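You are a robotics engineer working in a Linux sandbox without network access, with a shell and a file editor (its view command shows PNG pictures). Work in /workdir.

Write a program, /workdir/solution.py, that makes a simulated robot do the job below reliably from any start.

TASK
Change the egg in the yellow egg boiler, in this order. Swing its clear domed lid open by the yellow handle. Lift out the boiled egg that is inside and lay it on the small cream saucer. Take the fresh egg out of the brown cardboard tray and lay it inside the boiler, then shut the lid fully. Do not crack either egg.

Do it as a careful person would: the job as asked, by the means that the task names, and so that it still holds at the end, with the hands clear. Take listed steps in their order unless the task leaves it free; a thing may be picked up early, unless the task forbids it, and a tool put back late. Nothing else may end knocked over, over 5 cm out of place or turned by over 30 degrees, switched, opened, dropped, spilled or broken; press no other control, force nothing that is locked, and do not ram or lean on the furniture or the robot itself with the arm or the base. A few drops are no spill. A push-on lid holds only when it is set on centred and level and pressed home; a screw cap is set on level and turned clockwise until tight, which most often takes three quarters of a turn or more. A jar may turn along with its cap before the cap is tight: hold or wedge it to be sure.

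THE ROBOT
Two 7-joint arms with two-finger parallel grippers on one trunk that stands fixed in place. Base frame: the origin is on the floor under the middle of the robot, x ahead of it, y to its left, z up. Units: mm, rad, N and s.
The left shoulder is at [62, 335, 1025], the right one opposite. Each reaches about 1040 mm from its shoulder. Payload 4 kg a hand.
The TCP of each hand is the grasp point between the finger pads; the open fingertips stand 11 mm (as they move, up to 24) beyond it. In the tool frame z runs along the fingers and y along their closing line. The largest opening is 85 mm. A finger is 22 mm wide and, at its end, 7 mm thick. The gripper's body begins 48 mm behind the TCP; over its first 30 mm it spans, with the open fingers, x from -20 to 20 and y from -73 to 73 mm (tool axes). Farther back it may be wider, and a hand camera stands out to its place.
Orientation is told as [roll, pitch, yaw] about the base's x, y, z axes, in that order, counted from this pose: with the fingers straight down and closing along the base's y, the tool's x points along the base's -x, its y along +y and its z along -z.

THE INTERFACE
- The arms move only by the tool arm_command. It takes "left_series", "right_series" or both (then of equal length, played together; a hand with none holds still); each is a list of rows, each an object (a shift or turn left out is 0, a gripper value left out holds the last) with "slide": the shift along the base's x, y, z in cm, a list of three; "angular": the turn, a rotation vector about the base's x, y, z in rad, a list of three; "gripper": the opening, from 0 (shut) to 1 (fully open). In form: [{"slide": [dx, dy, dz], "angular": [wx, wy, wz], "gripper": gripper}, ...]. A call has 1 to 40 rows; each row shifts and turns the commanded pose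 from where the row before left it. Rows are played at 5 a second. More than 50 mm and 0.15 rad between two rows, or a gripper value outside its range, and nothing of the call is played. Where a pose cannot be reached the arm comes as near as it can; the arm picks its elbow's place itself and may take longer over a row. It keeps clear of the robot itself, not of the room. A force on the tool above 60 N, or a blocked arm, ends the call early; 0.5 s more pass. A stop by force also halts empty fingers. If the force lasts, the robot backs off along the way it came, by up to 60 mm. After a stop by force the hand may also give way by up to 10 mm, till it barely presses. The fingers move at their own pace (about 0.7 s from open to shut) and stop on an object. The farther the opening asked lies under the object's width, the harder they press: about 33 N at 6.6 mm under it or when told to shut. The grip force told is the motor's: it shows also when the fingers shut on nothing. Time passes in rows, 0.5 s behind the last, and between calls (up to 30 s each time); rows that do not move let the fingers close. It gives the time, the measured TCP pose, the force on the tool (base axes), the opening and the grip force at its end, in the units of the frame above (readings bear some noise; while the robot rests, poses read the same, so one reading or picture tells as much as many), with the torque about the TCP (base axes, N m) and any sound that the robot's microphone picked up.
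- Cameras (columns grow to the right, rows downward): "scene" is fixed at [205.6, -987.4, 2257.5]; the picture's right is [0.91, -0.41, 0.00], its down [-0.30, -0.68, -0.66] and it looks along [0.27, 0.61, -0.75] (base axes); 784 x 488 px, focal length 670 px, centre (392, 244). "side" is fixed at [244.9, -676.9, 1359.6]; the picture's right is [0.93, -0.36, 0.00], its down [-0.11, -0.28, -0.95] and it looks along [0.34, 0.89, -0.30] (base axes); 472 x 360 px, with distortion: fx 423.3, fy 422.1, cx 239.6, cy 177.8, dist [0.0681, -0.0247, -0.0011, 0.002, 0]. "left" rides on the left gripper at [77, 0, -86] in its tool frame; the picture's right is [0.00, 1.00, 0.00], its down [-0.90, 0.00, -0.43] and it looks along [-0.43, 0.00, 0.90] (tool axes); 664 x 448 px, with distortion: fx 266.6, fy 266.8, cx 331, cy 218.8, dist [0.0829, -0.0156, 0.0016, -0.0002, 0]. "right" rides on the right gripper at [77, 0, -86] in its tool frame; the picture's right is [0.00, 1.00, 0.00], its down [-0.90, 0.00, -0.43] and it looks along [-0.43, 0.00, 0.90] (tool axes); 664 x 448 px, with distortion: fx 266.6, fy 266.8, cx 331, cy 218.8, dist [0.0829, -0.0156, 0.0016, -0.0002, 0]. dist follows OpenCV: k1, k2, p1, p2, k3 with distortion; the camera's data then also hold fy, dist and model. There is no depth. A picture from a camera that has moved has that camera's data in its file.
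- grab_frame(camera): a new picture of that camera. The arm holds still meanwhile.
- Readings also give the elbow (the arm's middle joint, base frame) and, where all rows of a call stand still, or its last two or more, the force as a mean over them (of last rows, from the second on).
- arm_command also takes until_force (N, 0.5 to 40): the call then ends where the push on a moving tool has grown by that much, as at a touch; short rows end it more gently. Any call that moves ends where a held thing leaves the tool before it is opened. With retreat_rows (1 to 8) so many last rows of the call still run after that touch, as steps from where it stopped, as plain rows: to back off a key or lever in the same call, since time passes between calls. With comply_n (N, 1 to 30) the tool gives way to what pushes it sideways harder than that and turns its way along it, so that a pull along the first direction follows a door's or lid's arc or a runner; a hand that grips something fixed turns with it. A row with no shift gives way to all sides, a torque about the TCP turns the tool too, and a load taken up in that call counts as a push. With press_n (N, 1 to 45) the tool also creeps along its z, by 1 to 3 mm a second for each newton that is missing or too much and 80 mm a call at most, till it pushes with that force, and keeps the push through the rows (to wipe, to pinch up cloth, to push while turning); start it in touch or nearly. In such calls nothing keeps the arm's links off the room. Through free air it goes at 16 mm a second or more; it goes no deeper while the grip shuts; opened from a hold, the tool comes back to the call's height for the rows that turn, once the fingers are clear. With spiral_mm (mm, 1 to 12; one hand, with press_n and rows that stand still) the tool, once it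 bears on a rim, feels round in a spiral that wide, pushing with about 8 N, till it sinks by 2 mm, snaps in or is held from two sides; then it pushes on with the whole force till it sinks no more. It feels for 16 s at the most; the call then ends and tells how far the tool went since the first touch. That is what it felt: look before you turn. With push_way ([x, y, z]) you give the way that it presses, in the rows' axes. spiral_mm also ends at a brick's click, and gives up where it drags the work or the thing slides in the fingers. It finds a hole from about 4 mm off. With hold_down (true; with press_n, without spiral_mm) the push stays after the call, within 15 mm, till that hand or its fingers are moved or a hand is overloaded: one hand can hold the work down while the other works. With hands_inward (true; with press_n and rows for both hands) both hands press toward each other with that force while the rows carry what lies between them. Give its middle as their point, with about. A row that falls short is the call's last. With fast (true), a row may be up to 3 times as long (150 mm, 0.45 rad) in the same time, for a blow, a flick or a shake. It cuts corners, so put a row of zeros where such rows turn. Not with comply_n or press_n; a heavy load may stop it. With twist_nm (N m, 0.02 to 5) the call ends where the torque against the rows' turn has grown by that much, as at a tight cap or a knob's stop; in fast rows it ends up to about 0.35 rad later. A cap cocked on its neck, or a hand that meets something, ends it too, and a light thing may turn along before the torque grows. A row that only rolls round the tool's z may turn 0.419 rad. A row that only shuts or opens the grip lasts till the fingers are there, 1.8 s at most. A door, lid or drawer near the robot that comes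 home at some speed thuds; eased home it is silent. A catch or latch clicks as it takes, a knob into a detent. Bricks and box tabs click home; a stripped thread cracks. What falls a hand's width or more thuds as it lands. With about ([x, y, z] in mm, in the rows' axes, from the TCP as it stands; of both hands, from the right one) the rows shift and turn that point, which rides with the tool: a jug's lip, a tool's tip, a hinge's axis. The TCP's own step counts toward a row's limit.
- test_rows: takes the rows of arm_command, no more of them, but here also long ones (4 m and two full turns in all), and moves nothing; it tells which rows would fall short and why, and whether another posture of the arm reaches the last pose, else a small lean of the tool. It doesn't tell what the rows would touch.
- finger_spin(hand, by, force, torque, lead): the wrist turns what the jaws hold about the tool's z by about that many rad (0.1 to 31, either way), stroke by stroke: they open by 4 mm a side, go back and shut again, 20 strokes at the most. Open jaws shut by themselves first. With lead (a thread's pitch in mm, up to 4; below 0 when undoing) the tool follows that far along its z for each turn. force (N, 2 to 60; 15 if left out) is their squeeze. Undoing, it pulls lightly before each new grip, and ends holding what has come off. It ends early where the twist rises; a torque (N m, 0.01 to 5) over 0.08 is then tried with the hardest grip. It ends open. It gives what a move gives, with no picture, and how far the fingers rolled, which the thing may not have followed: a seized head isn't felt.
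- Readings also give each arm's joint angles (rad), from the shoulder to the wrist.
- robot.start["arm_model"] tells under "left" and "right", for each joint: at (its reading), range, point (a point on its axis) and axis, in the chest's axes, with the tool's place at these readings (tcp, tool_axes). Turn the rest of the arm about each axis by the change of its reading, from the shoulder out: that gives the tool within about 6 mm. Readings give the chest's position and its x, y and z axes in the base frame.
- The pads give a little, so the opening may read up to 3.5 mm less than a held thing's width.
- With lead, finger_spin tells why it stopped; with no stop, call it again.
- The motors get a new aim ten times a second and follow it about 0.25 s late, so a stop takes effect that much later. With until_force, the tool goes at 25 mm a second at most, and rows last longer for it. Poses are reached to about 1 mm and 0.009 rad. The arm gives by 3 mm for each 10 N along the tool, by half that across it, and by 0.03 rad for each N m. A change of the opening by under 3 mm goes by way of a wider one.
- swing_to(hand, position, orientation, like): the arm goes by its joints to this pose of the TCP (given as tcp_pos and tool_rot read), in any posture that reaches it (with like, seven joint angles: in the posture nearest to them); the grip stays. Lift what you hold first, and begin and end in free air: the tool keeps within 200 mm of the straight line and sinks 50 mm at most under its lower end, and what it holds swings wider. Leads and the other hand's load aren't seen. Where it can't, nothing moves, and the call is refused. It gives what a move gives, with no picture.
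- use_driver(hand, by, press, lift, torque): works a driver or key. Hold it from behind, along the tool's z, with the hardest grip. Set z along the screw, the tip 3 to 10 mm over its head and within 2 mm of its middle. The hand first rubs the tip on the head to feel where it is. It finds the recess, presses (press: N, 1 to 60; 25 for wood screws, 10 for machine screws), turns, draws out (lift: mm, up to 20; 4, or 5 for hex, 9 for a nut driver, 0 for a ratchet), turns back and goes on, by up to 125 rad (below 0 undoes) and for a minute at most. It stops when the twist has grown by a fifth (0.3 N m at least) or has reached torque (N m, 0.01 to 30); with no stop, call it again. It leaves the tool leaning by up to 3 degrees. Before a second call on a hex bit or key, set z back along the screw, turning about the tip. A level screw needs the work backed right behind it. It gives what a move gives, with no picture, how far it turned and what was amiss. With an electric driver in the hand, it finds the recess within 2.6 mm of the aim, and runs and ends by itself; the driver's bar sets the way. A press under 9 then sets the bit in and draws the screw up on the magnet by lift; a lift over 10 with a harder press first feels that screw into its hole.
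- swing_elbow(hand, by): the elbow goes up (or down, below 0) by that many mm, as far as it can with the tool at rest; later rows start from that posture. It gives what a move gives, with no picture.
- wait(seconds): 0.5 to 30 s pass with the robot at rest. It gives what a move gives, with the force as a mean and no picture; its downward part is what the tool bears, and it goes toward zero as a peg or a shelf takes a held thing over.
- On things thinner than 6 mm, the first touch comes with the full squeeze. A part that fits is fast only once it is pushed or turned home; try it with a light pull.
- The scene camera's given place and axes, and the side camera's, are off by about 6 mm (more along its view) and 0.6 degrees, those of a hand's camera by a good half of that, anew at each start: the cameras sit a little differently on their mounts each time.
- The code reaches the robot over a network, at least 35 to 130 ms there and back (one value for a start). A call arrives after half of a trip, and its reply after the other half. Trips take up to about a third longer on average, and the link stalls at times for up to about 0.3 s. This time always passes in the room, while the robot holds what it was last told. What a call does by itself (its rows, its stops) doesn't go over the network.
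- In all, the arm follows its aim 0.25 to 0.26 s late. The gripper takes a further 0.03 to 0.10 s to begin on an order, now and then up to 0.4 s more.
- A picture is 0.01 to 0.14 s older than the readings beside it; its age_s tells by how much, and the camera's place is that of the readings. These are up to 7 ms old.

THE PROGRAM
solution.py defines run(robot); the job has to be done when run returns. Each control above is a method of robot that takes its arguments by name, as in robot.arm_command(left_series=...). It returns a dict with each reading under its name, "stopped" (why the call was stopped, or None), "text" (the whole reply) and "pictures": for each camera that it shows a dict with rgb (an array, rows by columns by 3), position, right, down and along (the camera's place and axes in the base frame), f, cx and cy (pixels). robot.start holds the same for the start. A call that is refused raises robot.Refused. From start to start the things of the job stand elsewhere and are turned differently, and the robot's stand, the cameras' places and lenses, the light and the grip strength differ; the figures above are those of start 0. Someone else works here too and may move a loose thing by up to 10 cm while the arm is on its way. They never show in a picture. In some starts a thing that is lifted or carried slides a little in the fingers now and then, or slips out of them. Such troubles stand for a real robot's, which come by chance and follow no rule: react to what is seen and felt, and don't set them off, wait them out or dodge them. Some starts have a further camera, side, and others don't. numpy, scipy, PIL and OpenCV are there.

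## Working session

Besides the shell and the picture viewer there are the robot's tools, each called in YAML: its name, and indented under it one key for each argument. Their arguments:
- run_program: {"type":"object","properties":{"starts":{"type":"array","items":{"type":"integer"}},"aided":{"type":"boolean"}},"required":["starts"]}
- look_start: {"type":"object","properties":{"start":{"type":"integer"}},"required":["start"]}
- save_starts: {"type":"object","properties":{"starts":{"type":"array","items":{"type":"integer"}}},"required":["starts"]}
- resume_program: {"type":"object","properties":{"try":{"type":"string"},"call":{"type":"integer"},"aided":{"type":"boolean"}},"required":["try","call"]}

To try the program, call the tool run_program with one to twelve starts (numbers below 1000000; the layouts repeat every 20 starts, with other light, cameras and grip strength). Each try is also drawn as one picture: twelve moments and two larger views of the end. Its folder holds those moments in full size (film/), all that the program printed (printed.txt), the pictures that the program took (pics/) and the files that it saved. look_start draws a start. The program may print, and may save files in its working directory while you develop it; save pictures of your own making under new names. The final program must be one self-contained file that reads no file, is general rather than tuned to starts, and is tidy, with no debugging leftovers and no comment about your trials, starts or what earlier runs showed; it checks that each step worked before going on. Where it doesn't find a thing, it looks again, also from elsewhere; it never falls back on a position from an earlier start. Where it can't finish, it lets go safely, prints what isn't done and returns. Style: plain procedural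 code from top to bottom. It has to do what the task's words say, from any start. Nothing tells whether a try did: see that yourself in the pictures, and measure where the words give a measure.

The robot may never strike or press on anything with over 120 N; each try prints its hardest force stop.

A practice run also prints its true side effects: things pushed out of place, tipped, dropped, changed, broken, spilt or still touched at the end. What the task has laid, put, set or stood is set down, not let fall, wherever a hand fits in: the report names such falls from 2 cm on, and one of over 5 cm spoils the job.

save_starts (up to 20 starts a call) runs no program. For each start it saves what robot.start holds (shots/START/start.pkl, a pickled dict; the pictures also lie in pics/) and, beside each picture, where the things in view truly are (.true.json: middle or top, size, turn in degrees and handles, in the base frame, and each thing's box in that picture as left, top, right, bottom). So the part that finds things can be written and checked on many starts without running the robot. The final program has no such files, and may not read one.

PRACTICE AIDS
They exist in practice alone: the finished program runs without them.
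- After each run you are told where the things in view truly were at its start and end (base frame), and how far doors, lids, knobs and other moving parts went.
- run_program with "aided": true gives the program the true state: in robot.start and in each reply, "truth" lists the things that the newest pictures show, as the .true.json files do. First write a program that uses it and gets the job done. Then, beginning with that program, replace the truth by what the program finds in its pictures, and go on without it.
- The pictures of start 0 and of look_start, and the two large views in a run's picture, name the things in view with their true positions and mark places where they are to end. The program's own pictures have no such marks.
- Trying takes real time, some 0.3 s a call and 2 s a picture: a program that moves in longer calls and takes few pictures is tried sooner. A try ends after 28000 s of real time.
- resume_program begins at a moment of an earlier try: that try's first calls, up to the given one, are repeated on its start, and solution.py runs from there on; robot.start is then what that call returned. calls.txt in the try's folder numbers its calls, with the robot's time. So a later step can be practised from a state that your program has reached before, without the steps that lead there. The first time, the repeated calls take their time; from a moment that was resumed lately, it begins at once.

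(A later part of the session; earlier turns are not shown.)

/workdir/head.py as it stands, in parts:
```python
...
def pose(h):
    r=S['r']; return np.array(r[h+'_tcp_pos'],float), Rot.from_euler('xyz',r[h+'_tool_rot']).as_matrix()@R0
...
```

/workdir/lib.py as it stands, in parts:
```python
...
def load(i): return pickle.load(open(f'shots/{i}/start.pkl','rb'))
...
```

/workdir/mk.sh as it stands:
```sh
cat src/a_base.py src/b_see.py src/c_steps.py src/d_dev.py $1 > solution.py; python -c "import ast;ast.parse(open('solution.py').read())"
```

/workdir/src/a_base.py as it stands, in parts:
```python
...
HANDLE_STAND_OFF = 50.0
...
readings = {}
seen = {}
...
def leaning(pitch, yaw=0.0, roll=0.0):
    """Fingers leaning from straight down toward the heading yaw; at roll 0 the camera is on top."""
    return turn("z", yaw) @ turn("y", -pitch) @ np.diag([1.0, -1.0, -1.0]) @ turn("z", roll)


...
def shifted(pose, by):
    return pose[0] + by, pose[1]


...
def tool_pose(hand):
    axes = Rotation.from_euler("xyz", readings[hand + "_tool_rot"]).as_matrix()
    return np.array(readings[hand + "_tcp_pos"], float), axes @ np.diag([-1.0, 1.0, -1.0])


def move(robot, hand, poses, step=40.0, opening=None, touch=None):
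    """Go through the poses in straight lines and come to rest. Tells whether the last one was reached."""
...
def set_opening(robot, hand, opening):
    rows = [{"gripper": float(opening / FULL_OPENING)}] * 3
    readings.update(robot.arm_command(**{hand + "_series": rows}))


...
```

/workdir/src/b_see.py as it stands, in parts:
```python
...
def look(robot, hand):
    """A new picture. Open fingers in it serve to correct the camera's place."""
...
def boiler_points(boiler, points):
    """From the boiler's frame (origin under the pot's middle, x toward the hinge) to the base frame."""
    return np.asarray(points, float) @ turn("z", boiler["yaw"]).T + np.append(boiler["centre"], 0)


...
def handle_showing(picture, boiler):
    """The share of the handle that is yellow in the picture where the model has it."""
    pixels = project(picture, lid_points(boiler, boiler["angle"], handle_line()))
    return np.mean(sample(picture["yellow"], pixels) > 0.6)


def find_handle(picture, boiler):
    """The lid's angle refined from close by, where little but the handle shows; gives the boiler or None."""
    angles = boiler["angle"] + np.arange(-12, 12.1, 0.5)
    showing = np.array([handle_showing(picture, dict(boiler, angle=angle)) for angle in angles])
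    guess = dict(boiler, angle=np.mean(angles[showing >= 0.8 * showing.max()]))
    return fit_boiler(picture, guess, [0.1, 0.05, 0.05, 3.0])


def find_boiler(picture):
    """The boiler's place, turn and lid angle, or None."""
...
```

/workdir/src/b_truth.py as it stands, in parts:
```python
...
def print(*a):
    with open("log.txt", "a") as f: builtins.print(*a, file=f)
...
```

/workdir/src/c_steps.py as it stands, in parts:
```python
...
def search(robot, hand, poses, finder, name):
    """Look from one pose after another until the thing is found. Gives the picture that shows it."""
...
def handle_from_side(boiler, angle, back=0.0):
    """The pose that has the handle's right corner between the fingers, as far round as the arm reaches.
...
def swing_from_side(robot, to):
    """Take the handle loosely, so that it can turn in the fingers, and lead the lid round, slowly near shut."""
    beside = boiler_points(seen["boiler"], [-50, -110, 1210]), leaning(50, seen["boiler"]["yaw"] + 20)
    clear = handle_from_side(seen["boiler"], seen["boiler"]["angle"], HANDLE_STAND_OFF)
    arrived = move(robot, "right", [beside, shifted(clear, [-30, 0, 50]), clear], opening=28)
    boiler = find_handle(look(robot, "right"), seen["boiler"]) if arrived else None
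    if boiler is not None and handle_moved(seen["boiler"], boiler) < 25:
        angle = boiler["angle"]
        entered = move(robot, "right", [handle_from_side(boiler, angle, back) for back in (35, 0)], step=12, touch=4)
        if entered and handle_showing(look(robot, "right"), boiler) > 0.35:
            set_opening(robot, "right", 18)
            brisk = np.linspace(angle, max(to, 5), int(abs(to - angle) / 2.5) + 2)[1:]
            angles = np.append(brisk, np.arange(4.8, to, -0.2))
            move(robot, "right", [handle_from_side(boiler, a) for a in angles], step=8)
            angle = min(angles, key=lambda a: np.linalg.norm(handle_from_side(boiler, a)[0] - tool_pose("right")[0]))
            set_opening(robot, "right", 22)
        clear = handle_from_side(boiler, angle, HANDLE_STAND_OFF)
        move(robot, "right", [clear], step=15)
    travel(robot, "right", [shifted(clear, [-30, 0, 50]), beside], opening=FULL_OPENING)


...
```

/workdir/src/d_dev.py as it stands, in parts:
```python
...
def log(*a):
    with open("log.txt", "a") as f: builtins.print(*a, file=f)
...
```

```bash
cd /workdir && sed -n 117,142p runs/029_start60/log.txt | cut -c1-330; grep -l "swing_from_side.*stopped" runs/*/log.txt; python - <<'E'
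import pickle,cv2,numpy as np
L=[]
with open('/workdir/runs/029_start60/log.pk2','rb') as f:
    while True:
        try:L.append(pickle.load(f))
        except EOFError:break
ims=[cv2.imdecode(p['png'],1)[...,::-1] for p in L if p['tag']=='swing_from_side'][2:]
cv2.imwrite('/workdir/tmp/m.png',np.hstack([i[:,100:564] for i in ims]))
E
```

```text
r parked t162 [ 320. -341. 1228.] q<0.6 -0.3 0.4 1.5 0.1 1.7 -0.2 elb [ -24. -398. 1432.] >  
r view_boiler t165 [ 596.   -9. 1165.] err [ 2.2  1.4 -0.3] F [-0.4, -0.4, -0.5] w 84.8 0.0 q<0.9 0.3 0.1 1.5 1.0 0.8 -1.4 elb [ 142. -233. 1426.] >  
  LOOK 17 view_boiler [(88.7, 711.0, -11.0)] [[458.0, 116.0, 924.0], [711.0, -10.0, 981.0]] [[462.0, 107.0]] [[470.0, -130.0]]
    find_pot [711.7 -10.1] []
    fit_boiler [711.8 -10.1] -0.5 93.7 []
    find_egg [711.1 -10.6 982.1] [ 0.4  9.2 -3.9] []
r swing_from_side t170 [ 902.  -94. 1104.] err [-0.6  1.   1.3] F [-0.5, -0.5, 0.5] w 28.2 0.0 q<-0.1 1.3 -0.9 0.2 -0.4 1.1 -0.2 elb [ 462. -379. 1131.] >  
  LOOK 18 swing_from_side [(88.7, 711.0, -11.0)] [[458.0, 116.0, 924.0], [711.0, -10.0, 981.0]] [] []
    fit_boiler [711.8 -10.1] -0.5 88.3 []
r swing_from_side t174 [ 892.  -46. 1100.] err [ 0.6 -0.5 -0.8] F [0.5, -0.1, -0.3] w 28.2 0.2 q<-0.1 1.3 -0.9 0.2 -0.4 1.1 -0.1 elb [ 462. -366. 1138.] > stopped in row 7 (right hand): the force on the tool changed by as much as was asked; the commanded pose now lies on the row's line, as far along as t 
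r swing_from_side t175 [ 890.  -94. 1114.] err [-1.3  0.1 -0.2] F [0.6, -0.2, 0.2] w 28.2 0.1 q<-0.1 1.3 -0.9 0.2 -0.4 1.2 -0.1 elb [ 460. -388. 1142.] >  
r swing_from_side t179 [ 662. -120. 1212.] err [ 0.8 -0.   2.3] F [0.1, -0.1, -0.2] w 85.3 0.0 q<-0.1 0.2 -0.5 1.4 0.3 0.6 -0.2 elb [ 158. -340. 1434.] >  
r view_boiler t181 [ 596.   -8. 1165.] err [0.4 1.3 0.2] F [0.5, -0.4, 0.3] w 85.3 0.1 q<1.0 0.3 0.2 1.5 0.9 0.8 -1.3 elb [ 134. -229. 1425.] >  
  LOOK 19 view_boiler [(88.6, 711.0, -11.0)] [[458.0, 116.0, 924.0], [711.0, -10.0, 981.0]] [[462.0, 107.0]] [[470.0, -130.0]]
    find_pot [711.6  -9.8] []
    fit_boiler [711.6  -9.8] -0.4 93.7 []
r swing_from_side t186 [ 904.  -96. 1102.] err [ 1.9 -1.5 -1. ] F [0.9, 0.3, -0.1] w 28.2 0.0 q<-0.1 1.3 -0.8 0.2 -0.5 1.2 -0.2 elb [ 463. -378. 1133.] >  
  LOOK 20 swing_from_side [(88.6, 711.0, -11.0)] [[458.0, 116.0, 924.0], [711.0, -10.0, 981.0]] [] []
    fit_boiler [711.5  -9.8] -0.4 88.5 []
r swing_from_side t189 [ 892.  -47. 1101.] err [-0.3 -1.7  0.7] F [1.6, -2.3, 1.1] w 28.2 0.1 q<-0.1 1.3 -0.8 0.3 -0.5 1.1 -0.1 elb [ 464. -367. 1145.] >  
  LOOK 21 swing_from_side [(88.5, 711.0, -10.0)] [[458.0, 116.0, 924.0], [711.0, -10.0, 981.0]] [] []
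r open 18.0 F [0.3, -0.5, -0.7] w 18.3 0.5  
r swing_from_side t207 [ 686.  -40. 1069.] err [ 0.9 -0.3 -0.4] F [-0.1, -0.1, -0.3] w 17.8 0.1 q<-0.5 1.0 -1.2 1.4 -0.2 0.6 1.4 elb [ 371. -515. 1242.] >  
r open 22.0 F [0.1, -0.1, 0.6] w 21.9 0.1  
r swing_from_side t210 [ 672.  -84. 1088.] err [ 0.2 -0.2  0.2] F [1.0, -0.1, -0.4] w 21.9 0.1 q<-0.6 1.0 -1.2 1.4 -0.2 0.7 1.4 elb [ 340. -542. 1256.] >  
r swing_from_side t214 [ 660. -119. 1209.] err [-0.5  0.3 -0.8] F [0.4, 0.0, 0.3] w 85.3 0.3 q<0.2 0.2 -0.2 1.5 0.1 0.6 -0.0 elb [ 148. -321. 1439.] >  
runs/020_start36/log.txt
runs/020_start37/log.txt
runs/029_start60/log.txt
```

View /workdir/tmp/m.png

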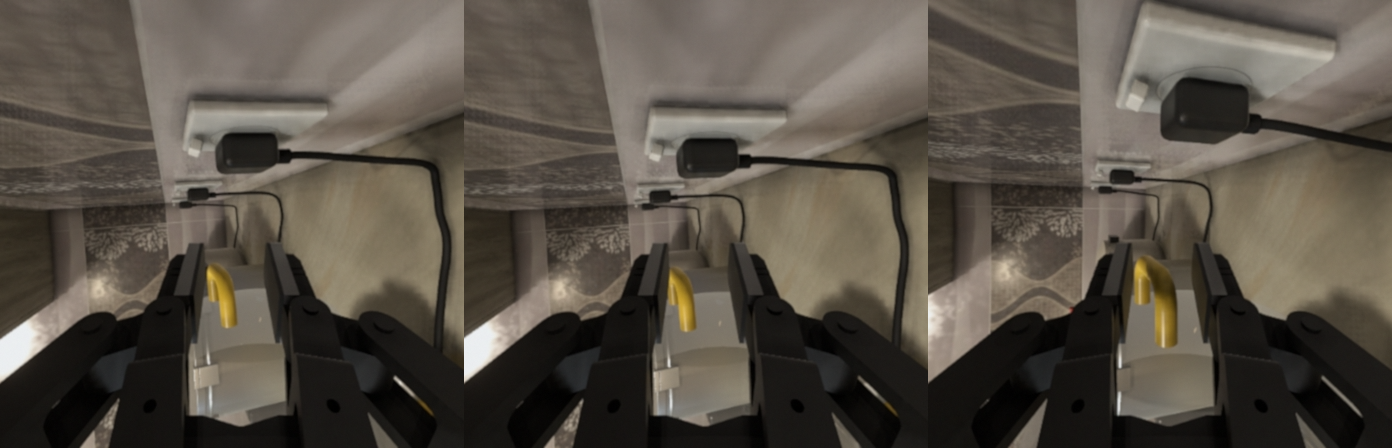

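```bash
cd /workdir && python - <<'E'
import glob,re,numpy as np
rows=[]
for d in sorted(glob.glob('runs/02[0-9]*')):
    try:L=open(d+'/log.txt').read().split('\n')
    except: continue
    for i,l in enumerate(L):
        if 'fit_boiler' in l and i and 'swing_from_side' in L[i-1] and 'LOOK' in L[i-1] and i+1<len(L):
            t=re.search(r'\[\(([-\d.]+), ([-\d.]+), ([-\d.]+)\)',L[i-1]); F=re.search(r'F \[([^\]]*)\]',L[i+1]); e=re.search(r'fit_boiler \[([^\]]*)\] ([-\d.]+) ([-\d.]+)',l)
            if t and F and e and float(t.group(1))>80:
                c=np.array(e.group(1).split(),float)-[float(t.group(2)),float(t.group(3))]
                print(d[5:],t.groups(),'est err',c.round(1),e.group(2),round(float(e.group(3))-float(t.group(1)),1),'F',F.group(1),'STOP' if 'stopped' in L[i+1] else '')
E
grep -n "dome\|DOME" *.py | head
```

```text
020_start35 ('88.7', '662.0', '-7.0') est err [-1.2 -2.2] 0.7 -0.3 F -0.8, 0.3, -0.3 
020_start36 ('87.5', '711.0', '-10.0') est err [-2.8  0.1] 0.0 0.0 F -0.3, -0.4, 0.1 STOP
020_start36 ('86.3', '711.0', '-8.0') est err [-2.4 -1.1] 0.5 -0.2 F 0.6, -0.3, 0.3 
020_start37 ('89.1', '662.0', '-7.0') est err [-8.8 -0.9] 5.8 3.0 F -0.2, 0.0, 0.6 STOP
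020_start37 ('87.4', '662.0', '-5.0') est err [-8.4 -2.6] 6.2 2.7 F 0.4, -1.3, 0.2 
020_start38 ('88.8', '661.0', '-11.0') est err [1. 0.] -1.8 -0.2 F 0.9, -0.3, 0.1 
022_start39 ('88.4', '711.0', '-10.0') est err [ 0.5 -1.3] -0.7 -0.7 F 0.0, 0.2, -1.0 
022_start40 ('88.6', '711.0', '-9.0') est err [ 0.9 -1. ] 0.6 -0.8 F 0.2, -0.6, -0.3 
022_start41 ('88.5', '661.0', '-10.0') est err [0.2 0.6] -0.3 -0.3 F -0.7, -0.4, 0.2 
022_start42 ('89.3', '662.0', '36.0') est err [2.7 2.4] -1.7 -1.0 F -0.9, 0.1, 0.1 
022_start43 ('89.2', '662.0', '38.0') est err [1.5 1.3] -1.0 -0.6 F 0.2, 0.2, -0.9 
023_start33 ('89.3', '662.0', '-59.0') est err [ 1.2 -1.4] 0.3 -0.5 F 0.1, -1.2, -0.5 
023_start34 ('88.2', '711.0', '-9.0') est err [2.5 0.3] 0.4 -1.2 F 0.6, -0.6, 0.6 
023_start47 ('88.5', '661.0', '41.0') est err [ 1.7 -1.9] 0.0 0.5 F -0.1, 0.9, 0.6 
025_start45 ('88.6', '711.0', '-12.0') est err [2.5 0.4] -0.8 -1.0 F -0.6, 0.7, -0.7 
025_start46 ('88.3', '661.0', '-9.0') est err [0.2 0. ] 0.8 -0.7 F -0.2, -0.3, -0.1 
025_start48 ('88.8', '711.0', '-9.0') est err [ 1.5 -1. ] 0.2 -0.6 F 0.5, 0.1, -0.8 
025_start49 ('88.9', '661.0', '-11.0') est err [2.6 0.6] -0.4 -1.0 F -0.3, 0.1, -0.1 
025_start50 ('89.2', '661.0', '-10.0') est err [2.4 1.7] 0.0 -0.9 F 0.5, -0.6, -0.8 
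025_start51 ('89.2', '611.0', '-9.0') est err [0.3 0.7] 0.7 0.1 F 0.4, -0.2, 0.0 
029_start52 ('89.0', '660.0', '40.0') est err [1.3 1.3] -0.6 -0.5 F -0.2, -0.2, -0.6 
029_start53 ('89.6', '660.0', '-62.0') est err [2.4 1.8] -1.5 -0.8 F -0.7, -0.1, 0.6 
029_start60 ('88.7', '711.0', '-11.0') est err [0.8 0.9] -0.5 -0.4 F 0.5, -0.1, -0.3 STOP
029_start60 ('88.6', '711.0', '-11.0') est err [0.5 1.2] -0.4 -0.1 F 1.6, -2.3, 1.1 
029_start62 ('89.6', '661.0', '42.0') est err [ 1.9 -0.3] 0.7 -0.8 F -0.2, -0.3, -0.7 
029_start71 ('89.0', '611.0', '-10.0') est err [0.6 0.3] -0.2 -0.3 F -0.4, -0.2, 0.9 
029_start73 ('89.2', '661.0', '-62.0') est err [2.1 1.3] -0.8 -0.6 F 0.1, 0.5, -0.2 
029_start79 ('88.3', '711.0', '-11.0') est err [ 1.4 -0.3] -0.7 -0.8 F -0.6, 0.0, 0.3 
029_start93 ('88.3', '662.0', '-55.0') est err [ 0.5 -2.6] 2.4 -0.5 F -0.1, 0.1, 0.6 
final_v1.py:530:    With back, the hand stands off by so much, on a line that stays clear of the dome.
solution.py:531:    With back, the hand stands off by so much, on a line that stays clear of the dome.
```

```bash
cd /workdir && python - <<'E'
p='src/c_steps.py'; s=open(p).read()
s=s.replace('''        entered = move(robot, "right", [handle_from_side(boiler, angle, back) for back in (35, 0)], step=12, touch=4)
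        if entered and handle_showing(look(robot, "right"), boiler) > 0.35:
''','''        pose = handle_from_side(boiler, angle)
        move(robot, "right", [handle_from_side(boiler, angle, 35), pose], step=12, touch=4)
        entered = np.linalg.norm(tool_pose("right")[0] - pose[0]) < 5
        if entered and handle_showing(look(robot, "right"), boiler) > 0.35:
''')
open(p,'w').write(s)
E
grep -n grab_frame runs/029_start53/calls.txt | tail -6; grep -n grab_frame runs/029_start71/calls.txt | tail -6
cat > tmp/x.py <<'E'

def run(robot):
    readings.update(robot.start)
    look(robot, "right")
    b = seen["boiler"] = find_boiler(look(robot, "right"))
    beside = boiler_points(b, [-50, -110, 1210]), leaning(50, b["yaw"] + 20)
    clear = handle_from_side(b, b["angle"], HANDLE_STAND_OFF)
    move(robot,"right",[beside, shifted(clear, [-30, 0, 50]), clear], opening=28)
    b = find_handle(look(robot,"right"), b); angle=b["angle"]
    move(robot, "right", [handle_from_side(b, angle, back) for back in (35, 0)], step=12, touch=4)
    set_opening(robot, "right", 18)
    for to in (60,40,30,25,20,15,12,9,7,5,4,3,2,1,0,-1):
        move(robot, "right", [handle_from_side(b, a) for a in np.linspace(angle,to,int((angle-to)/(2.5 if to>8 else 0.2))+2)[1:]], step=8)
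        angle=to; log("AIM",to); look(robot,"right")
E
sh mk.sh tmp/x.py
```

```text
85:85 152.7 s grab_frame
94:94 169.9 s grab_frame
96:96 175.8 s grab_frame
98:98 178.9 s grab_frame
106:106 206.0 s grab_frame
113:113 219.7 s grab_frame
83:83 157.6 s grab_frame
92:92 175.4 s grab_frame
94:94 181.4 s grab_frame
96:96 184.8 s grab_frame
104:104 212.2 s grab_frame
111:111 227.6 s grab_frame
```

resume_program:
  try: "029_start53"
  call: 94
  aided: true

```text
start 53: the program ran to its end; ended at 216 s after 38 calls; force stops 0; side effects: none; picture: runs/030_start53/film.png
truly, at the start (base frame, mm): egg boiler lid middle [683.0, -60.0, 1058.0], turned to 22.7 degrees (shut 0.0, open 100.0); egg middle [715.0, -58.0, 984.0], turned 85.0 degrees; saucer top [425.0, 212.0, 905.0], turned 81.0 degrees; egg middle [389.0, -142.0, 924.0], turned -20.0 degrees; egg boiler top [660.0, -60.0, 945.0], turned -90.0 degrees; egg tray middle [420.0, -180.0, 915.0], turned 90.0 degrees; saucer middle [425.0, 212.0, 911.0], turned 81.0 degrees; pressure cooker lid middle [659.0, 260.0, 1105.0], turned to -0.0 degrees (shut 0.0, open 98.0); pressure cooker switch middle [513.0, 260.0, 935.0], turned to -0.0 degrees (shut 0.0, open 40.0); pressure cooker lock middle [690.0, 260.0, 1136.0], turned to 0.0 degrees (shut 0.0, open 90.0); milk jug middle [429.0, -430.0, 968.0], turned -180.0 degrees; egg boiler switch middle [549.0, -60.0, 915.0], turned to -0.0 degrees (shut 0.0, open 40.0); milk frother switch middle [569.0, -322.0, 915.0], turned to -0.0 degrees (shut 0.0, open 40.0); pressure cooker middle [659.0, 260.0, 995.0], turned -90.0 degrees; frother jug middle [650.0, -318.0, 1000.0], turned -120.0 degrees
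truly, at the end (base frame, mm): egg boiler lid middle [661.0, -59.0, 1028.0], turned to 1.8 degrees (shut 0.0, open 100.0); egg middle [418.0, 213.0, 924.0], turned -84.0 degrees; saucer top [425.0, 212.0, 905.0], turned 81.0 degrees; egg middle [661.0, -57.0, 981.0], turned -14.0 degrees; egg boiler top [661.0, -59.0, 945.0], turned -91.0 degrees; egg boiler middle [660.0, -59.0, 938.0], turned -91.0 degrees; egg boiler switch middle [550.0, -58.0, 915.0], turned to -0.0 degrees (shut 0.0, open 40.0); frother jug middle [650.0, -318.0, 1000.0], turned -120.0 degrees; milk frother middle [651.0, -300.0, 924.0], turned -90.0 degrees; egg boiler cord middle [868.0, -60.0, 938.0]; egg tray middle [420.0, -180.0, 915.0], turned 90.0 degrees; milk frother switch middle [569.0, -322.0, 915.0], turned to -0.0 degrees (shut 0.0, open 40.0); egg boiler plug middle [936.0, -60.0, 1070.0], turned -90.0 degrees; egg boiler socket switch middle [931.0, -60.0, 1106.0], turned to 40.0 degrees (shut 0.0, open 40.0); rice cup middle [420.0, 460.0, 948.0], turned 90.0 degrees; milk frother cord middle [860.0, -300.0, 936.0]
truly, parts that move: egg boiler lid turns from 0 (shut) to 100 (open) degrees: 22.7 at the start, 1.8 to 89.6 on the way, 1.8 at the end; pressure cooker lid turns from 0 (shut) to 98 (open) degrees: -0 at the start, -0 to -0 on the way, -0 at the end; pressure cooker switch turns from 0 (shut) to 40 (open) degrees: -0 at the start, -0 to -0 on the way, -0 at the end; pressure cooker lock turns from 0 (shut) to 90 (open) degrees: 0 at the start, 0 to 0 on the way, 0 at the end; egg boiler switch turns from 0 (shut) to 40 (open) degrees: -0 at the start, -0 to -0 on the way, -0 at the end; milk frother switch turns from 0 (shut) to 40 (open) degrees: -0 at the start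, -0 to -0 on the way, -0 at the end; egg boiler socket switch turns from 0 (shut) to 40 (open) degrees: 40 at the start, 40 to 40 on the way, 40 at the end; milk frother socket switch turns from 0 (shut) to 40 (open) degrees: 40 at the start, 40 to 40 on the way, 40 at the end
```

```bash
cd /workdir && grep -A1 AIM runs/030_start53/log.txt | grep -v '^--' | paste - - | cut -c1-70; grep '^r ' runs/030_start53/log.txt | cut -c1-100 | tail -17; grep -c thud runs/030_start53/log.txt;  grep "thud" runs/0[12]*/log.txt | cut -c1-130; for d in runs/02[2359]*; do echo $d $(grep -c thud $d/log.txt) $(grep -A0 "LOOK .* view_boiler" $d/log.txt | tail -2 | grep -o '\[([-0-9.]*' | tr '\n' ' '); done
```

```text
AIM 60	  LOOK 3  [(62.9, 661.0, -61.0)] [[418.0, 213.0, 924.0], [661.0
AIM 40	  LOOK 4  [(43.0, 661.0, -60.0)] [[418.0, 213.0, 924.0], [662.0
AIM 30	  LOOK 5  [(32.9, 661.0, -60.0)] [[418.0, 213.0, 924.0], [662.0
AIM 25	  LOOK 6  [(28.4, 661.0, -60.0)] [[418.0, 213.0, 924.0], [662.0
AIM 20	  LOOK 7  [(23.0, 661.0, -59.0)] [[418.0, 213.0, 924.0], [662.0
AIM 15	  LOOK 8  [(17.1, 661.0, -59.0)] [[418.0, 213.0, 924.0], [662.0
AIM 12	  LOOK 9  [(14.9, 661.0, -59.0)] [[418.0, 213.0, 924.0], [662.0
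AIM 9	  LOOK 10  [(11.4, 661.0, -60.0)] [[418.0, 213.0, 924.0], [661.0
AIM 7	  LOOK 11  [(10.4, 661.0, -60.0)] [[418.0, 213.0, 924.0], [661.0
AIM 5	  LOOK 12  [(8.5, 661.0, -60.0)] [[418.0, 213.0, 924.0], [661.0,
AIM 4	  LOOK 13  [(6.0, 661.0, -61.0)] [[418.0, 213.0, 924.0], [661.0,
AIM 3	  LOOK 14  [(5.3, 661.0, -61.0)] [[418.0, 213.0, 924.0], [661.0,
AIM 2	  LOOK 15  [(4.9, 661.0, -61.0)] [[418.0, 213.0, 924.0], [661.0,
AIM 1	  LOOK 16  [(4.1, 661.0, -61.0)] [[418.0, 213.0, 924.0], [661.0,
AIM 0	  LOOK 17  [(2.2, 661.0, -61.0)] [[418.0, 213.0, 924.0], [661.0,
AIM -1	  LOOK 18  [(1.8, 661.0, -61.0)] [[418.0, 213.0, 924.0], [661.0
r open 18.0 F [-0.1, 0.3, 0.0] w 17.6 0.0  
r  t184 [ 776.  -97. 1130.] err [-0.1 -1.7  0.8] F [0.4, -0.8, -0.6] w 18.0 0.6 q<-0.3 0.9 -0.6 0.9 
r  t186 [ 725.  -91. 1127.] err [ 0.5  1.9 -0.6] F [-0.8, 0.0, -1.6] w 18.0 0.3 q<-0.4 0.8 -0.7 1.2 
r  t188 [ 699.  -93. 1120.] err [-0.8 -0.5 -0.6] F [0.9, 0.3, -1.8] w 18.0 1.1 q<-0.4 0.8 -0.7 1.3 -
r  t190 [ 688.  -92. 1115.] err [ 0.6 -0.3  0.3] F [-0.2, -1.2, -2.5] w 18.0 1.0 q<-0.4 0.8 -0.7 1.3
r  t192 [ 677.  -91. 1109.] err [0.4 0.1 0.6] F [1.0, -1.8, -0.8] w 18.0 1.2 q<-0.5 0.8 -0.7 1.4 -0.
r  t193 [ 665.  -91. 1101.] err [-1.1 -0.6 -0.5] F [0.2, 0.3, 0.0] w 17.7 0.1 q<-0.5 0.8 -0.8 1.4 -0
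r  t195 [ 660.  -91. 1096.] err [ 0.5 -0.2 -0.3] F [-0.1, -0.9, -0.2] w 18.2 0.1 q<-0.5 0.8 -0.8 1.5
r  t196 [ 653.  -90. 1092.] err [-1.  -0.2  0.3] F [-0.2, -0.9, -1.7] w 18.2 0.8 q<-0.5 0.8 -0.8 1.5
r  t200 [ 652.  -89. 1088.] err [1.5 1.5 0.7] F [0.8, -0.8, 0.0] w 18.2 0.1 q<-0.5 0.8 -0.8 1.5 -0.9
r  t203 [ 648.  -91. 1084.] err [ 1.2 -0.7  0.5] F [0.2, 0.3, -0.3] w 17.7 0.0 q<-0.5 0.8 -0.8 1.5 -
r  t205 [ 644.  -90. 1081.] err [-1.6 -0.6 -0.7] F [0.0, 0.2, 0.4] w 17.7 0.0 q<-0.6 0.8 -0.8 1.6 -0
r  t207 [ 643.  -89. 1081.] err [-0.2  0.7  0.8] F [0.9, -0.1, 0.3] w 17.7 0.1 q<-0.6 0.8 -0.8 1.5 -
r  t210 [ 642.  -89. 1077.] err [-0.   0.7 -1. ] F [0.6, -0.5, -0.4] w 18.1 0.3 q<-0.6 0.8 -0.9 1.6 
r  t212 [ 640.  -91. 1078.] err [-0.2 -1.6  1.4] F [0.3, -0.5, 0.3] w 17.7 0.3 q<-0.6 0.8 -0.8 1.6 -
r  t214 [ 638.  -89. 1074.] err [-0.6  0.4 -0. ] F [-0.9, 0.5, -0.3] w 17.7 0.1 q<-0.6 0.8 -0.9 1.6 
r  t216 [ 637.  -89. 1072.] err [ 0.3  0.2 -0.2] F [-0.3, -0.2, -0.1] w 17.7 0.0 q<-0.6 0.8 -0.9 1.6
0
runs/013_start13/log.txt:r t154 [ 632.1  -93.9 1073.5] err [-0.3  0.4  1.5] F [2.8, 1.0, 0.4] w 17.2 1.8 q -0.5 0.7 -0.6 1.6 -1.1 
runs/013_start16/log.txt:r t181 [ 694.3  -13.3 1072.4] err [ 0.4 -0.3  0.4] F [0.5, -0.2, -0.1] w 16.9 0.0 q -0.3 1.1 -1.0 0.9 -0.
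runs/013_start7/log.txt:r t155 [ 635.1    5.3 1071.9] err [ 1.3 -0.2 -0.1] F [0.1, 0.1, -0.9] w 16.8 0.1 q -0.3 0.7 -0.7 1.6 -1.1 
runs/015_start16/log.txt:r t165 [ 685.8  -36.7 1068.8] err [ 1.3  0.5 -0.3] F [1.0, 0.1, 0.7] w 18.4 0.6 q -0.4 0.9 -0.9 1.3 -0.6 
runs/017_start22/log.txt:r swing_from_side t191 [ 634.   11. 1071.] err [1.2 0.1 1.2] F [3.3, -0.8, 2.0] w 18.4 1.5 q<-0.1 0.6 -0.
runs/017_start29/log.txt:r press_lid t205 [ 632.  -11. 1099.] err [-0.4 -0.8  8.9] F [-2.3, 0.3, 0.2] w 0.0 31.2 q<1.2 0.6 0.9 1.3
runs/017_start30/log.txt:r swing_from_side t189 [ 634.  -41. 1071.] err [ 0.4 -0.5  1.2] F [3.1, -1.7, 0.7] w 18.8 1.0 q<0.1 0.6 0
runs/020_start38/log.txt:r swing_from_side t195 [ 635.  -40. 1070.] err [ 0.2  0.2 -0.1] F [1.1, 0.3, 0.2] w 18.3 0.3 q<-0.6 0.9 -
runs/022_start40/log.txt:r swing_from_side t214 [ 686.  -39. 1070.] err [0.8 1.2 0.3] F [0.2, 0.2, -0.3] w 18.5 0.1 q<-0.5 1.1 -1.
runs/023_start47/log.txt:r press_lid t337 [ 631.   41. 1099.] err [-0.6  1.   7.2] F [-0.2, 0.5, 0.5] w 0.1 17.0 q<0.8 0.6 -0.0 1.
runs/025_start48/log.txt:r swing_from_side t202 [ 686.  -39. 1070.] err [0.1 1.1 0.2] F [1.7, -0.2, -0.3] w 18.0 0.8 q<-0.5 1.1 -1
runs/029_start53/log.txt:r swing_from_side t197 [ 635.  -91. 1070.] err [ 0.4 -1.2  0.4] F [-0.2, -0.5, -0.2] w 17.5 0.0 q<-0.6 0.
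runs/029_start71/log.txt:r swing_from_side t203 [ 586.  -40. 1068.] err [ 1.  0. -1.] F [-1.6, 0.1, 0.2] w 17.9 0.2 q<-0.3 0.6 -0.
runs/022_start39 0 [(-0.0
runs/022_start40 1 [(-0.0
runs/022_start41 0 [(-0.0
runs/022_start42 0 [(-0.0
runs/022_start43 0 [(-0.0
runs/023_start33 0 [(-0.0
runs/023_start34 0 [(-0.0
runs/023_start44 0 [(89.1
runs/023_start47 1 [(-0.0
runs/025_start45 0 [(-0.0
runs/025_start46 0 [(-0.0
runs/025_start48 1 [(-0.0
runs/025_start49 0 [(-0.0
runs/025_start50 0 [(-0.0
runs/025_start51 0 [(-0.0
runs/029_start52 0 [(-0.0
runs/029_start53 1 [(-0.0
runs/029_start60 0 [(-0.0
runs/029_start62 0 [(-0.0
runs/029_start71 1 [(-0.0
runs/029_start73 0 [(-0.0
runs/029_start79 0 [(-0.0
runs/029_start93 0 [(-0.0
```

```bash
cd /workdir && cat src/a_base.py src/b_see.py src/c_steps.py > solution.py && cp solution.py final_v2.py && python -c "import ast;ast.parse(open('solution.py').read())" && awk 'length>120' solution.py | wc -l && grep -n "truth\|open(\|pickle\|log(" solution.py | grep -v "np.log"; python -m pyflakes solution.py 2>&1 | head; diff final_v1.py solution.py
```

```text
0
python3.13: No module named pyflakes
46a47
> HANDLE_STAND_OFF = 50.0
538c539,541
<         if np.linalg.norm(place - WRIST_TO_TCP * along - SHOULDER["right"]) < WRIST_REACH:
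---
>         inward = unit(along - normal * max(along @ normal, 0))
>         wrists = place - WRIST_TO_TCP * along - np.outer([0, HANDLE_STAND_OFF], inward)
>         if np.linalg.norm(wrists - SHOULDER["right"], axis=1).max() < WRIST_REACH:
540c543
<     return place - back * unit(along - normal * max(along @ normal, 0)), axes
---
>     return place - back * inward, axes
564,566c567,569
<     clear = handle_from_side(seen["boiler"], seen["boiler"]["angle"], 60)
<     travel(robot, "right", [beside, shifted(clear, [-30, 0, 50]), clear], opening=28)
<     boiler = find_handle(look(robot, "right"), seen["boiler"])
---
>     clear = handle_from_side(seen["boiler"], seen["boiler"]["angle"], HANDLE_STAND_OFF)
>     arrived = move(robot, "right", [beside, shifted(clear, [-30, 0, 50]), clear], opening=28)
>     boiler = find_handle(look(robot, "right"), seen["boiler"]) if arrived else None
569c572,574
<         entered = move(robot, "right", [handle_from_side(boiler, angle, back) for back in (35, 0)], step=12, touch=4)
---
>         pose = handle_from_side(boiler, angle)
>         move(robot, "right", [handle_from_side(boiler, angle, 35), pose], step=12, touch=4)
>         entered = np.linalg.norm(tool_pose("right")[0] - pose[0]) < 5
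577,578c582,583
<         clear = handle_from_side(boiler, angle, 60)
<         travel(robot, "right", [clear], step=15)
---
>         clear = handle_from_side(boiler, angle, HANDLE_STAND_OFF)
>         move(robot, "right", [clear], step=15)
849c854,855
<                 move(robot, hand, [backed(tool_pose(hand), 50)], step=10, touch=8)
---
>                 free = backed(tool_pose(hand), 20)
>                 move(robot, hand, [free, shifted(free, [-20, 0, 50])], step=10, touch=8)
```

run_program:
  starts: [20002,21403,22804,24205,25606,27007,28408,29809,31210,32611,34013,35414]

```text
start 20002: the program ran to its end; ended at 225 s after 110 calls; force stops 0; side effects: none; picture: runs/031_start20002/film.png
truly, at the start (base frame, mm): egg boiler lid middle [683.0, 40.0, 1058.0], turned to 22.7 degrees (shut 0.0, open 100.0); egg middle [715.0, 42.0, 984.0], turned 85.0 degrees; saucer top [425.0, 308.0, 905.0], turned -97.0 degrees; egg middle [389.0, -42.0, 924.0], turned -20.0 degrees; egg boiler top [660.0, 40.0, 945.0], turned -90.0 degrees; egg tray middle [420.0, -80.0, 915.0], turned 90.0 degrees; saucer middle [425.0, 308.0, 911.0], turned -97.0 degrees; milk jug middle [429.0, -330.0, 968.0], turned -180.0 degrees; pressure cooker switch middle [513.0, 360.0, 935.0], turned to -0.0 degrees (shut 0.0, open 40.0); frother jug middle [650.0, -218.0, 1000.0], turned -120.0 degrees; egg boiler switch middle [549.0, 40.0, 915.0], turned to -0.0 degrees (shut 0.0, open 40.0); pressure cooker lid middle [659.0, 360.0, 1105.0], turned to -0.0 degrees (shut 0.0, open 98.0); milk frother switch middle [569.0, -222.0, 915.0], turned to -0.0 degrees (shut 0.0, open 40.0); pressure cooker lock middle [690.0, 360.0, 1136.0], turned to 0.0 degrees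 (shut 0.0, open 90.0); milk frother middle [651.0, -200.0, 924.0], turned -90.0 degrees; egg boiler middle [659.0, 40.0, 938.0], turned -90.0 degrees
truly, at the end (base frame, mm): egg boiler lid middle [661.0, 42.0, 1025.0], turned to -0.0 degrees (shut 0.0, open 100.0); egg middle [417.0, 305.0, 924.0], turned -67.0 degrees; saucer top [425.0, 308.0, 905.0], turned -97.0 degrees; egg middle [662.0, 44.0, 982.0], turned -3.0 degrees; egg boiler top [662.0, 42.0, 945.0], turned -87.0 degrees; milk jug middle [429.0, -330.0, 968.0], turned -180.0 degrees; saucer middle [425.0, 308.0, 911.0], turned -97.0 degrees; pressure cooker switch middle [513.0, 360.0, 935.0], turned to -0.0 degrees (shut 0.0, open 40.0); pressure cooker lid middle [659.0, 360.0, 1105.0], turned to -0.0 degrees (shut 0.0, open 98.0); rice cup middle [420.0, 560.0, 948.0], turned 90.0 degrees; pressure cooker lock middle [690.0, 360.0, 1136.0], turned to 0.0 degrees (shut 0.0, open 90.0); milk frother switch middle [569.0, -222.0, 915.0], turned to -0.0 degrees (shut 0.0, open 40.0); pressure cooker middle [659.0, 360.0, 995.0], turned -90.0 degrees; egg tray middle [420.0, -80.0, 915.0], turned 90.0 degrees; frother jug middle [650.0, -218.0, 1000.0], turned -120.0 degrees
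truly, parts that move: egg boiler lid turns from 0 (shut) to 100 (open) degrees: 22.7 at the start, -0 to 89.5 on the way, -0 at the end; pressure cooker switch turns from 0 (shut) to 40 (open) degrees: -0 at the start, -0 to -0 on the way, -0 at the end; egg boiler switch turns from 0 (shut) to 40 (open) degrees: -0 at the start, -0 to -0 on the way, -0 at the end; pressure cooker lid turns from 0 (shut) to 98 (open) degrees: -0 at the start, -0 to -0 on the way, -0 at the end; milk frother switch turns from 0 (shut) to 40 (open) degrees: -0 at the start, -0 to -0 on the way, -0 at the end; pressure cooker lock turns from 0 (shut) to 90 (open) degrees: 0 at the start, 0 to 0 on the way, 0 at the end; egg boiler socket switch turns from 0 (shut) to 40 (open) degrees: 40 at the start, 40 to 40 on the way, 40 at the end; milk frother socket switch turns from 0 (shut) to 40 (open) degrees: 40 at the start, 40 to 40 on the way, 40 at the end
The egg is changed and the lid is shut.

start 21403: the program ran to its end; ended at 224 s after 109 calls; force stops 0; side effects: none; picture: runs/031_start21403/film.png
truly, at the start (base frame, mm): egg boiler lid middle [683.0, 40.0, 1058.0], turned to 22.7 degrees (shut 0.0, open 100.0); egg middle [715.0, 41.0, 984.0], turned 85.0 degrees; saucer top [467.0, 125.0, 905.0], turned 168.0 degrees; egg middle [389.0, -43.0, 924.0], turned -20.0 degrees; egg boiler top [660.0, 40.0, 945.0], turned -90.0 degrees; egg tray middle [420.0, -80.0, 915.0], turned 90.0 degrees; milk jug middle [429.0, -330.0, 968.0], turned -180.0 degrees; saucer middle [467.0, 125.0, 911.0], turned 168.0 degrees; pressure cooker switch middle [513.0, 360.0, 935.0], turned to -0.0 degrees (shut 0.0, open 40.0); frother jug middle [650.0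, -218.0, 1000.0], turned -120.0 degrees; pressure cooker lid middle [659.0, 360.0, 1105.0], turned to -0.0 degrees (shut 0.0, open 98.0); milk frother switch middle [569.0, -222.0, 915.0], turned to -0.0 degrees (shut 0.0, open 40.0); egg boiler switch middle [549.0, 40.0, 915.0], turned to -0.0 degrees (shut 0.0, open 40.0); pressure cooker lock middle [690.0, 360.0, 1136.0], turned to 0.0 degrees (shut 0.0, open 90.0); milk frother middle [651.0, -200.0, 924.0], turned -90.0 degrees
truly, at the end (base frame, mm): egg boiler lid middle [660.0, 40.0, 1025.0], turned to -0.0 degrees (shut 0.0, open 100.0); egg middle [459.0, 128.0, 924.0], turned -101.0 degrees; saucer top [467.0, 125.0, 905.0], turned 168.0 degrees; egg middle [660.0, 40.0, 982.0], turned -3.0 degrees; egg boiler top [661.0, 40.0, 945.0], turned -90.0 degrees; milk jug middle [429.0, -330.0, 968.0], turned -180.0 degrees; pressure cooker switch middle [513.0, 360.0, 935.0], turned to -0.0 degrees (shut 0.0, open 40.0); pressure cooker lid middle [659.0, 360.0, 1105.0], turned to -0.0 degrees (shut 0.0, open 98.0); rice cup middle [420.0, 560.0, 948.0], turned 90.0 degrees; pressure cooker lock middle [690.0, 360.0, 1136.0], turned to 0.0 degrees (shut 0.0, open 90.0); saucer middle [467.0, 125.0, 911.0], turned 168.0 degrees; milk frother switch middle [569.0, -222.0, 915.0], turned to -0.0 degrees (shut 0.0, open 40.0); egg tray middle [420.0, -80.0, 915.0], turned 90.0 degrees; pressure cooker middle [659.0, 360.0, 995.0], turned -90.0 degrees; frother jug middle [650.0, -218.0, 1000.0], turned -120.0 degrees
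truly, parts that move: egg boiler lid turns from 0 (shut) to 100 (open) degrees: 22.7 at the start, -0 to 89.1 on the way, -0 at the end; pressure cooker switch turns from 0 (shut) to 40 (open) degrees: -0 at the start, -0 to -0 on the way, -0 at the end; pressure cooker lid turns from 0 (shut) to 98 (open) degrees: -0 at the start, -0 to -0 on the way, -0 at the end; milk frother switch turns from 0 (shut) to 40 (open) degrees: -0 at the start, -0 to -0 on the way, -0 at the end; egg boiler switch turns from 0 (shut) to 40 (open) degrees: -0 at the start, -0 to -0 on the way, -0 at the end; pressure cooker lock turns from 0 (shut) to 90 (open) degrees: 0 at the start, 0 to 0 on the way, 0 at the end; egg boiler socket switch turns from 0 (shut) to 40 (open) degrees: 40 at the start, 40 to 40 on the way, 40 at the end; milk frother socket switch turns from 0 (shut) to 40 (open) degrees: 40 at the start, 40 to 40 on the way, 40 at the end
The egg is changed and the lid is shut.

start 22804: the program ran to its end; ended at 223 s after 113 calls; force stops 0; side effects: none; picture: runs/031_start22804/film.png
truly, at the start (base frame, mm): egg boiler lid middle [683.0, -10.0, 1058.0], turned to 22.7 degrees (shut 0.0, open 100.0); egg middle [715.0, -9.0, 984.0], turned 85.0 degrees; saucer top [408.0, 222.0, 905.0], turned -155.0 degrees; egg middle [389.0, -93.0, 924.0], turned -20.0 degrees; egg boiler top [660.0, -10.0, 945.0], turned -90.0 degrees; saucer middle [408.0, 222.0, 911.0], turned -155.0 degrees; egg tray middle [420.0, -130.0, 915.0], turned 90.0 degrees; milk jug middle [429.0, -380.0, 968.0], turned -180.0 degrees; pressure cooker lid middle [659.0, 310.0, 1105.0], turned to -0.0 degrees (shut 0.0, open 98.0); pressure cooker switch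 middle [513.0, 310.0, 935.0], turned to -0.0 degrees (shut 0.0, open 40.0); pressure cooker lock middle [690.0, 310.0, 1136.0], turned to 0.0 degrees (shut 0.0, open 90.0); milk frother switch middle [569.0, -272.0, 915.0], turned to -0.0 degrees (shut 0.0, open 40.0); frother jug middle [650.0, -268.0, 1000.0], turned -120.0 degrees; egg boiler switch middle [549.0, -10.0, 915.0], turned to -0.0 degrees (shut 0.0, open 40.0); pressure cooker middle [659.0, 310.0, 995.0], turned -90.0 degrees
truly, at the end (base frame, mm): egg boiler lid middle [661.0, -11.0, 1025.0], turned to -0.0 degrees (shut 0.0, open 100.0); egg middle [406.0, 232.0, 924.0], turned -73.0 degrees; saucer top [408.0, 222.0, 905.0], turned -155.0 degrees; egg middle [661.0, -11.0, 982.0], turned -3.0 degrees; egg boiler top [662.0, -11.0, 945.0], turned -88.0 degrees; milk jug middle [429.0, -380.0, 968.0], turned -180.0 degrees; rice cup middle [420.0, 510.0, 948.0], turned 90.0 degrees; saucer middle [408.0, 222.0, 911.0], turned -155.0 degrees; pressure cooker switch middle [513.0, 310.0, 935.0], turned to -0.0 degrees (shut 0.0, open 40.0); pressure cooker lid middle [659.0, 310.0, 1105.0], turned to -0.0 degrees (shut 0.0, open 98.0); pressure cooker lock middle [690.0, 310.0, 1136.0], turned to 0.0 degrees (shut 0.0, open 90.0); egg tray middle [421.0, -130.0, 915.0], turned 90.0 degrees; milk frother switch middle [569.0, -272.0, 915.0], turned to -0.0 degrees (shut 0.0, open 40.0); frother jug middle [650.0, -268.0, 1000.0], turned -120.0 degrees; pressure cooker middle [659.0, 310.0, 995.0], turned -90.0 degrees
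truly, parts that move: egg boiler lid turns from 0 (shut) to 100 (open) degrees: 22.7 at the start, -0 to 88.8 on the way, -0 at the end; pressure cooker lid turns from 0 (shut) to 98 (open) degrees: -0 at the start, -0 to -0 on the way, -0 at the end; pressure cooker switch turns from 0 (shut) to 40 (open) degrees: -0 at the start, -0 to -0 on the way, -0 at the end; pressure cooker lock turns from 0 (shut) to 90 (open) degrees: 0 at the start, 0 to 0 on the way, 0 at the end; milk frother switch turns from 0 (shut) to 40 (open) degrees: -0 at the start, -0 to -0 on the way, -0 at the end; egg boiler switch turns from 0 (shut) to 40 (open) degrees: -0 at the start, -0 to -0 on the way, -0 at the end; egg boiler socket switch turns from 0 (shut) to 40 (open) degrees: 40 at the start, 40 to 40 on the way, 40 at the end; milk frother socket switch turns from 0 (shut) to 40 (open) degrees: 40 at the start, 40 to 40 on the way, 40 at the end
The egg is changed and the lid is shut.

start 24205: the program ran to its end; ended at 225 s after 115 calls; force stops 0; side effects: none; picture: runs/031_start24205/film.png
truly, at the start (base frame, mm): egg boiler lid middle [733.0, -10.0, 1058.0], turned to 22.7 degrees (shut 0.0, open 100.0); egg middle [765.0, -9.0, 984.0], turned 85.0 degrees; saucer top [461.0, 124.0, 905.0], turned -30.0 degrees; egg middle [439.0, -93.0, 924.0], turned -20.0 degrees; egg boiler top [710.0, -10.0, 945.0], turned -90.0 degrees; saucer middle [461.0, 124.0, 911.0], turned -30.0 degrees; egg tray middle [470.0, -130.0, 915.0], turned 90.0 degrees; milk jug middle [479.0, -380.0, 968.0], turned -180.0 degrees; pressure cooker switch middle [563.0, 310.0, 935.0], turned to -0.0 degrees (shut 0.0, open 40.0); pressure cooker lid middle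 [709.0, 310.0, 1105.0], turned to -0.0 degrees (shut 0.0, open 98.0); egg boiler switch middle [599.0, -10.0, 915.0], turned to -0.0 degrees (shut 0.0, open 40.0); pressure cooker lock middle [740.0, 310.0, 1136.0], turned to 0.0 degrees (shut 0.0, open 90.0); milk frother switch middle [619.0, -272.0, 915.0], turned to -0.0 degrees (shut 0.0, open 40.0); frother jug middle [700.0, -268.0, 1000.0], turned -120.0 degrees
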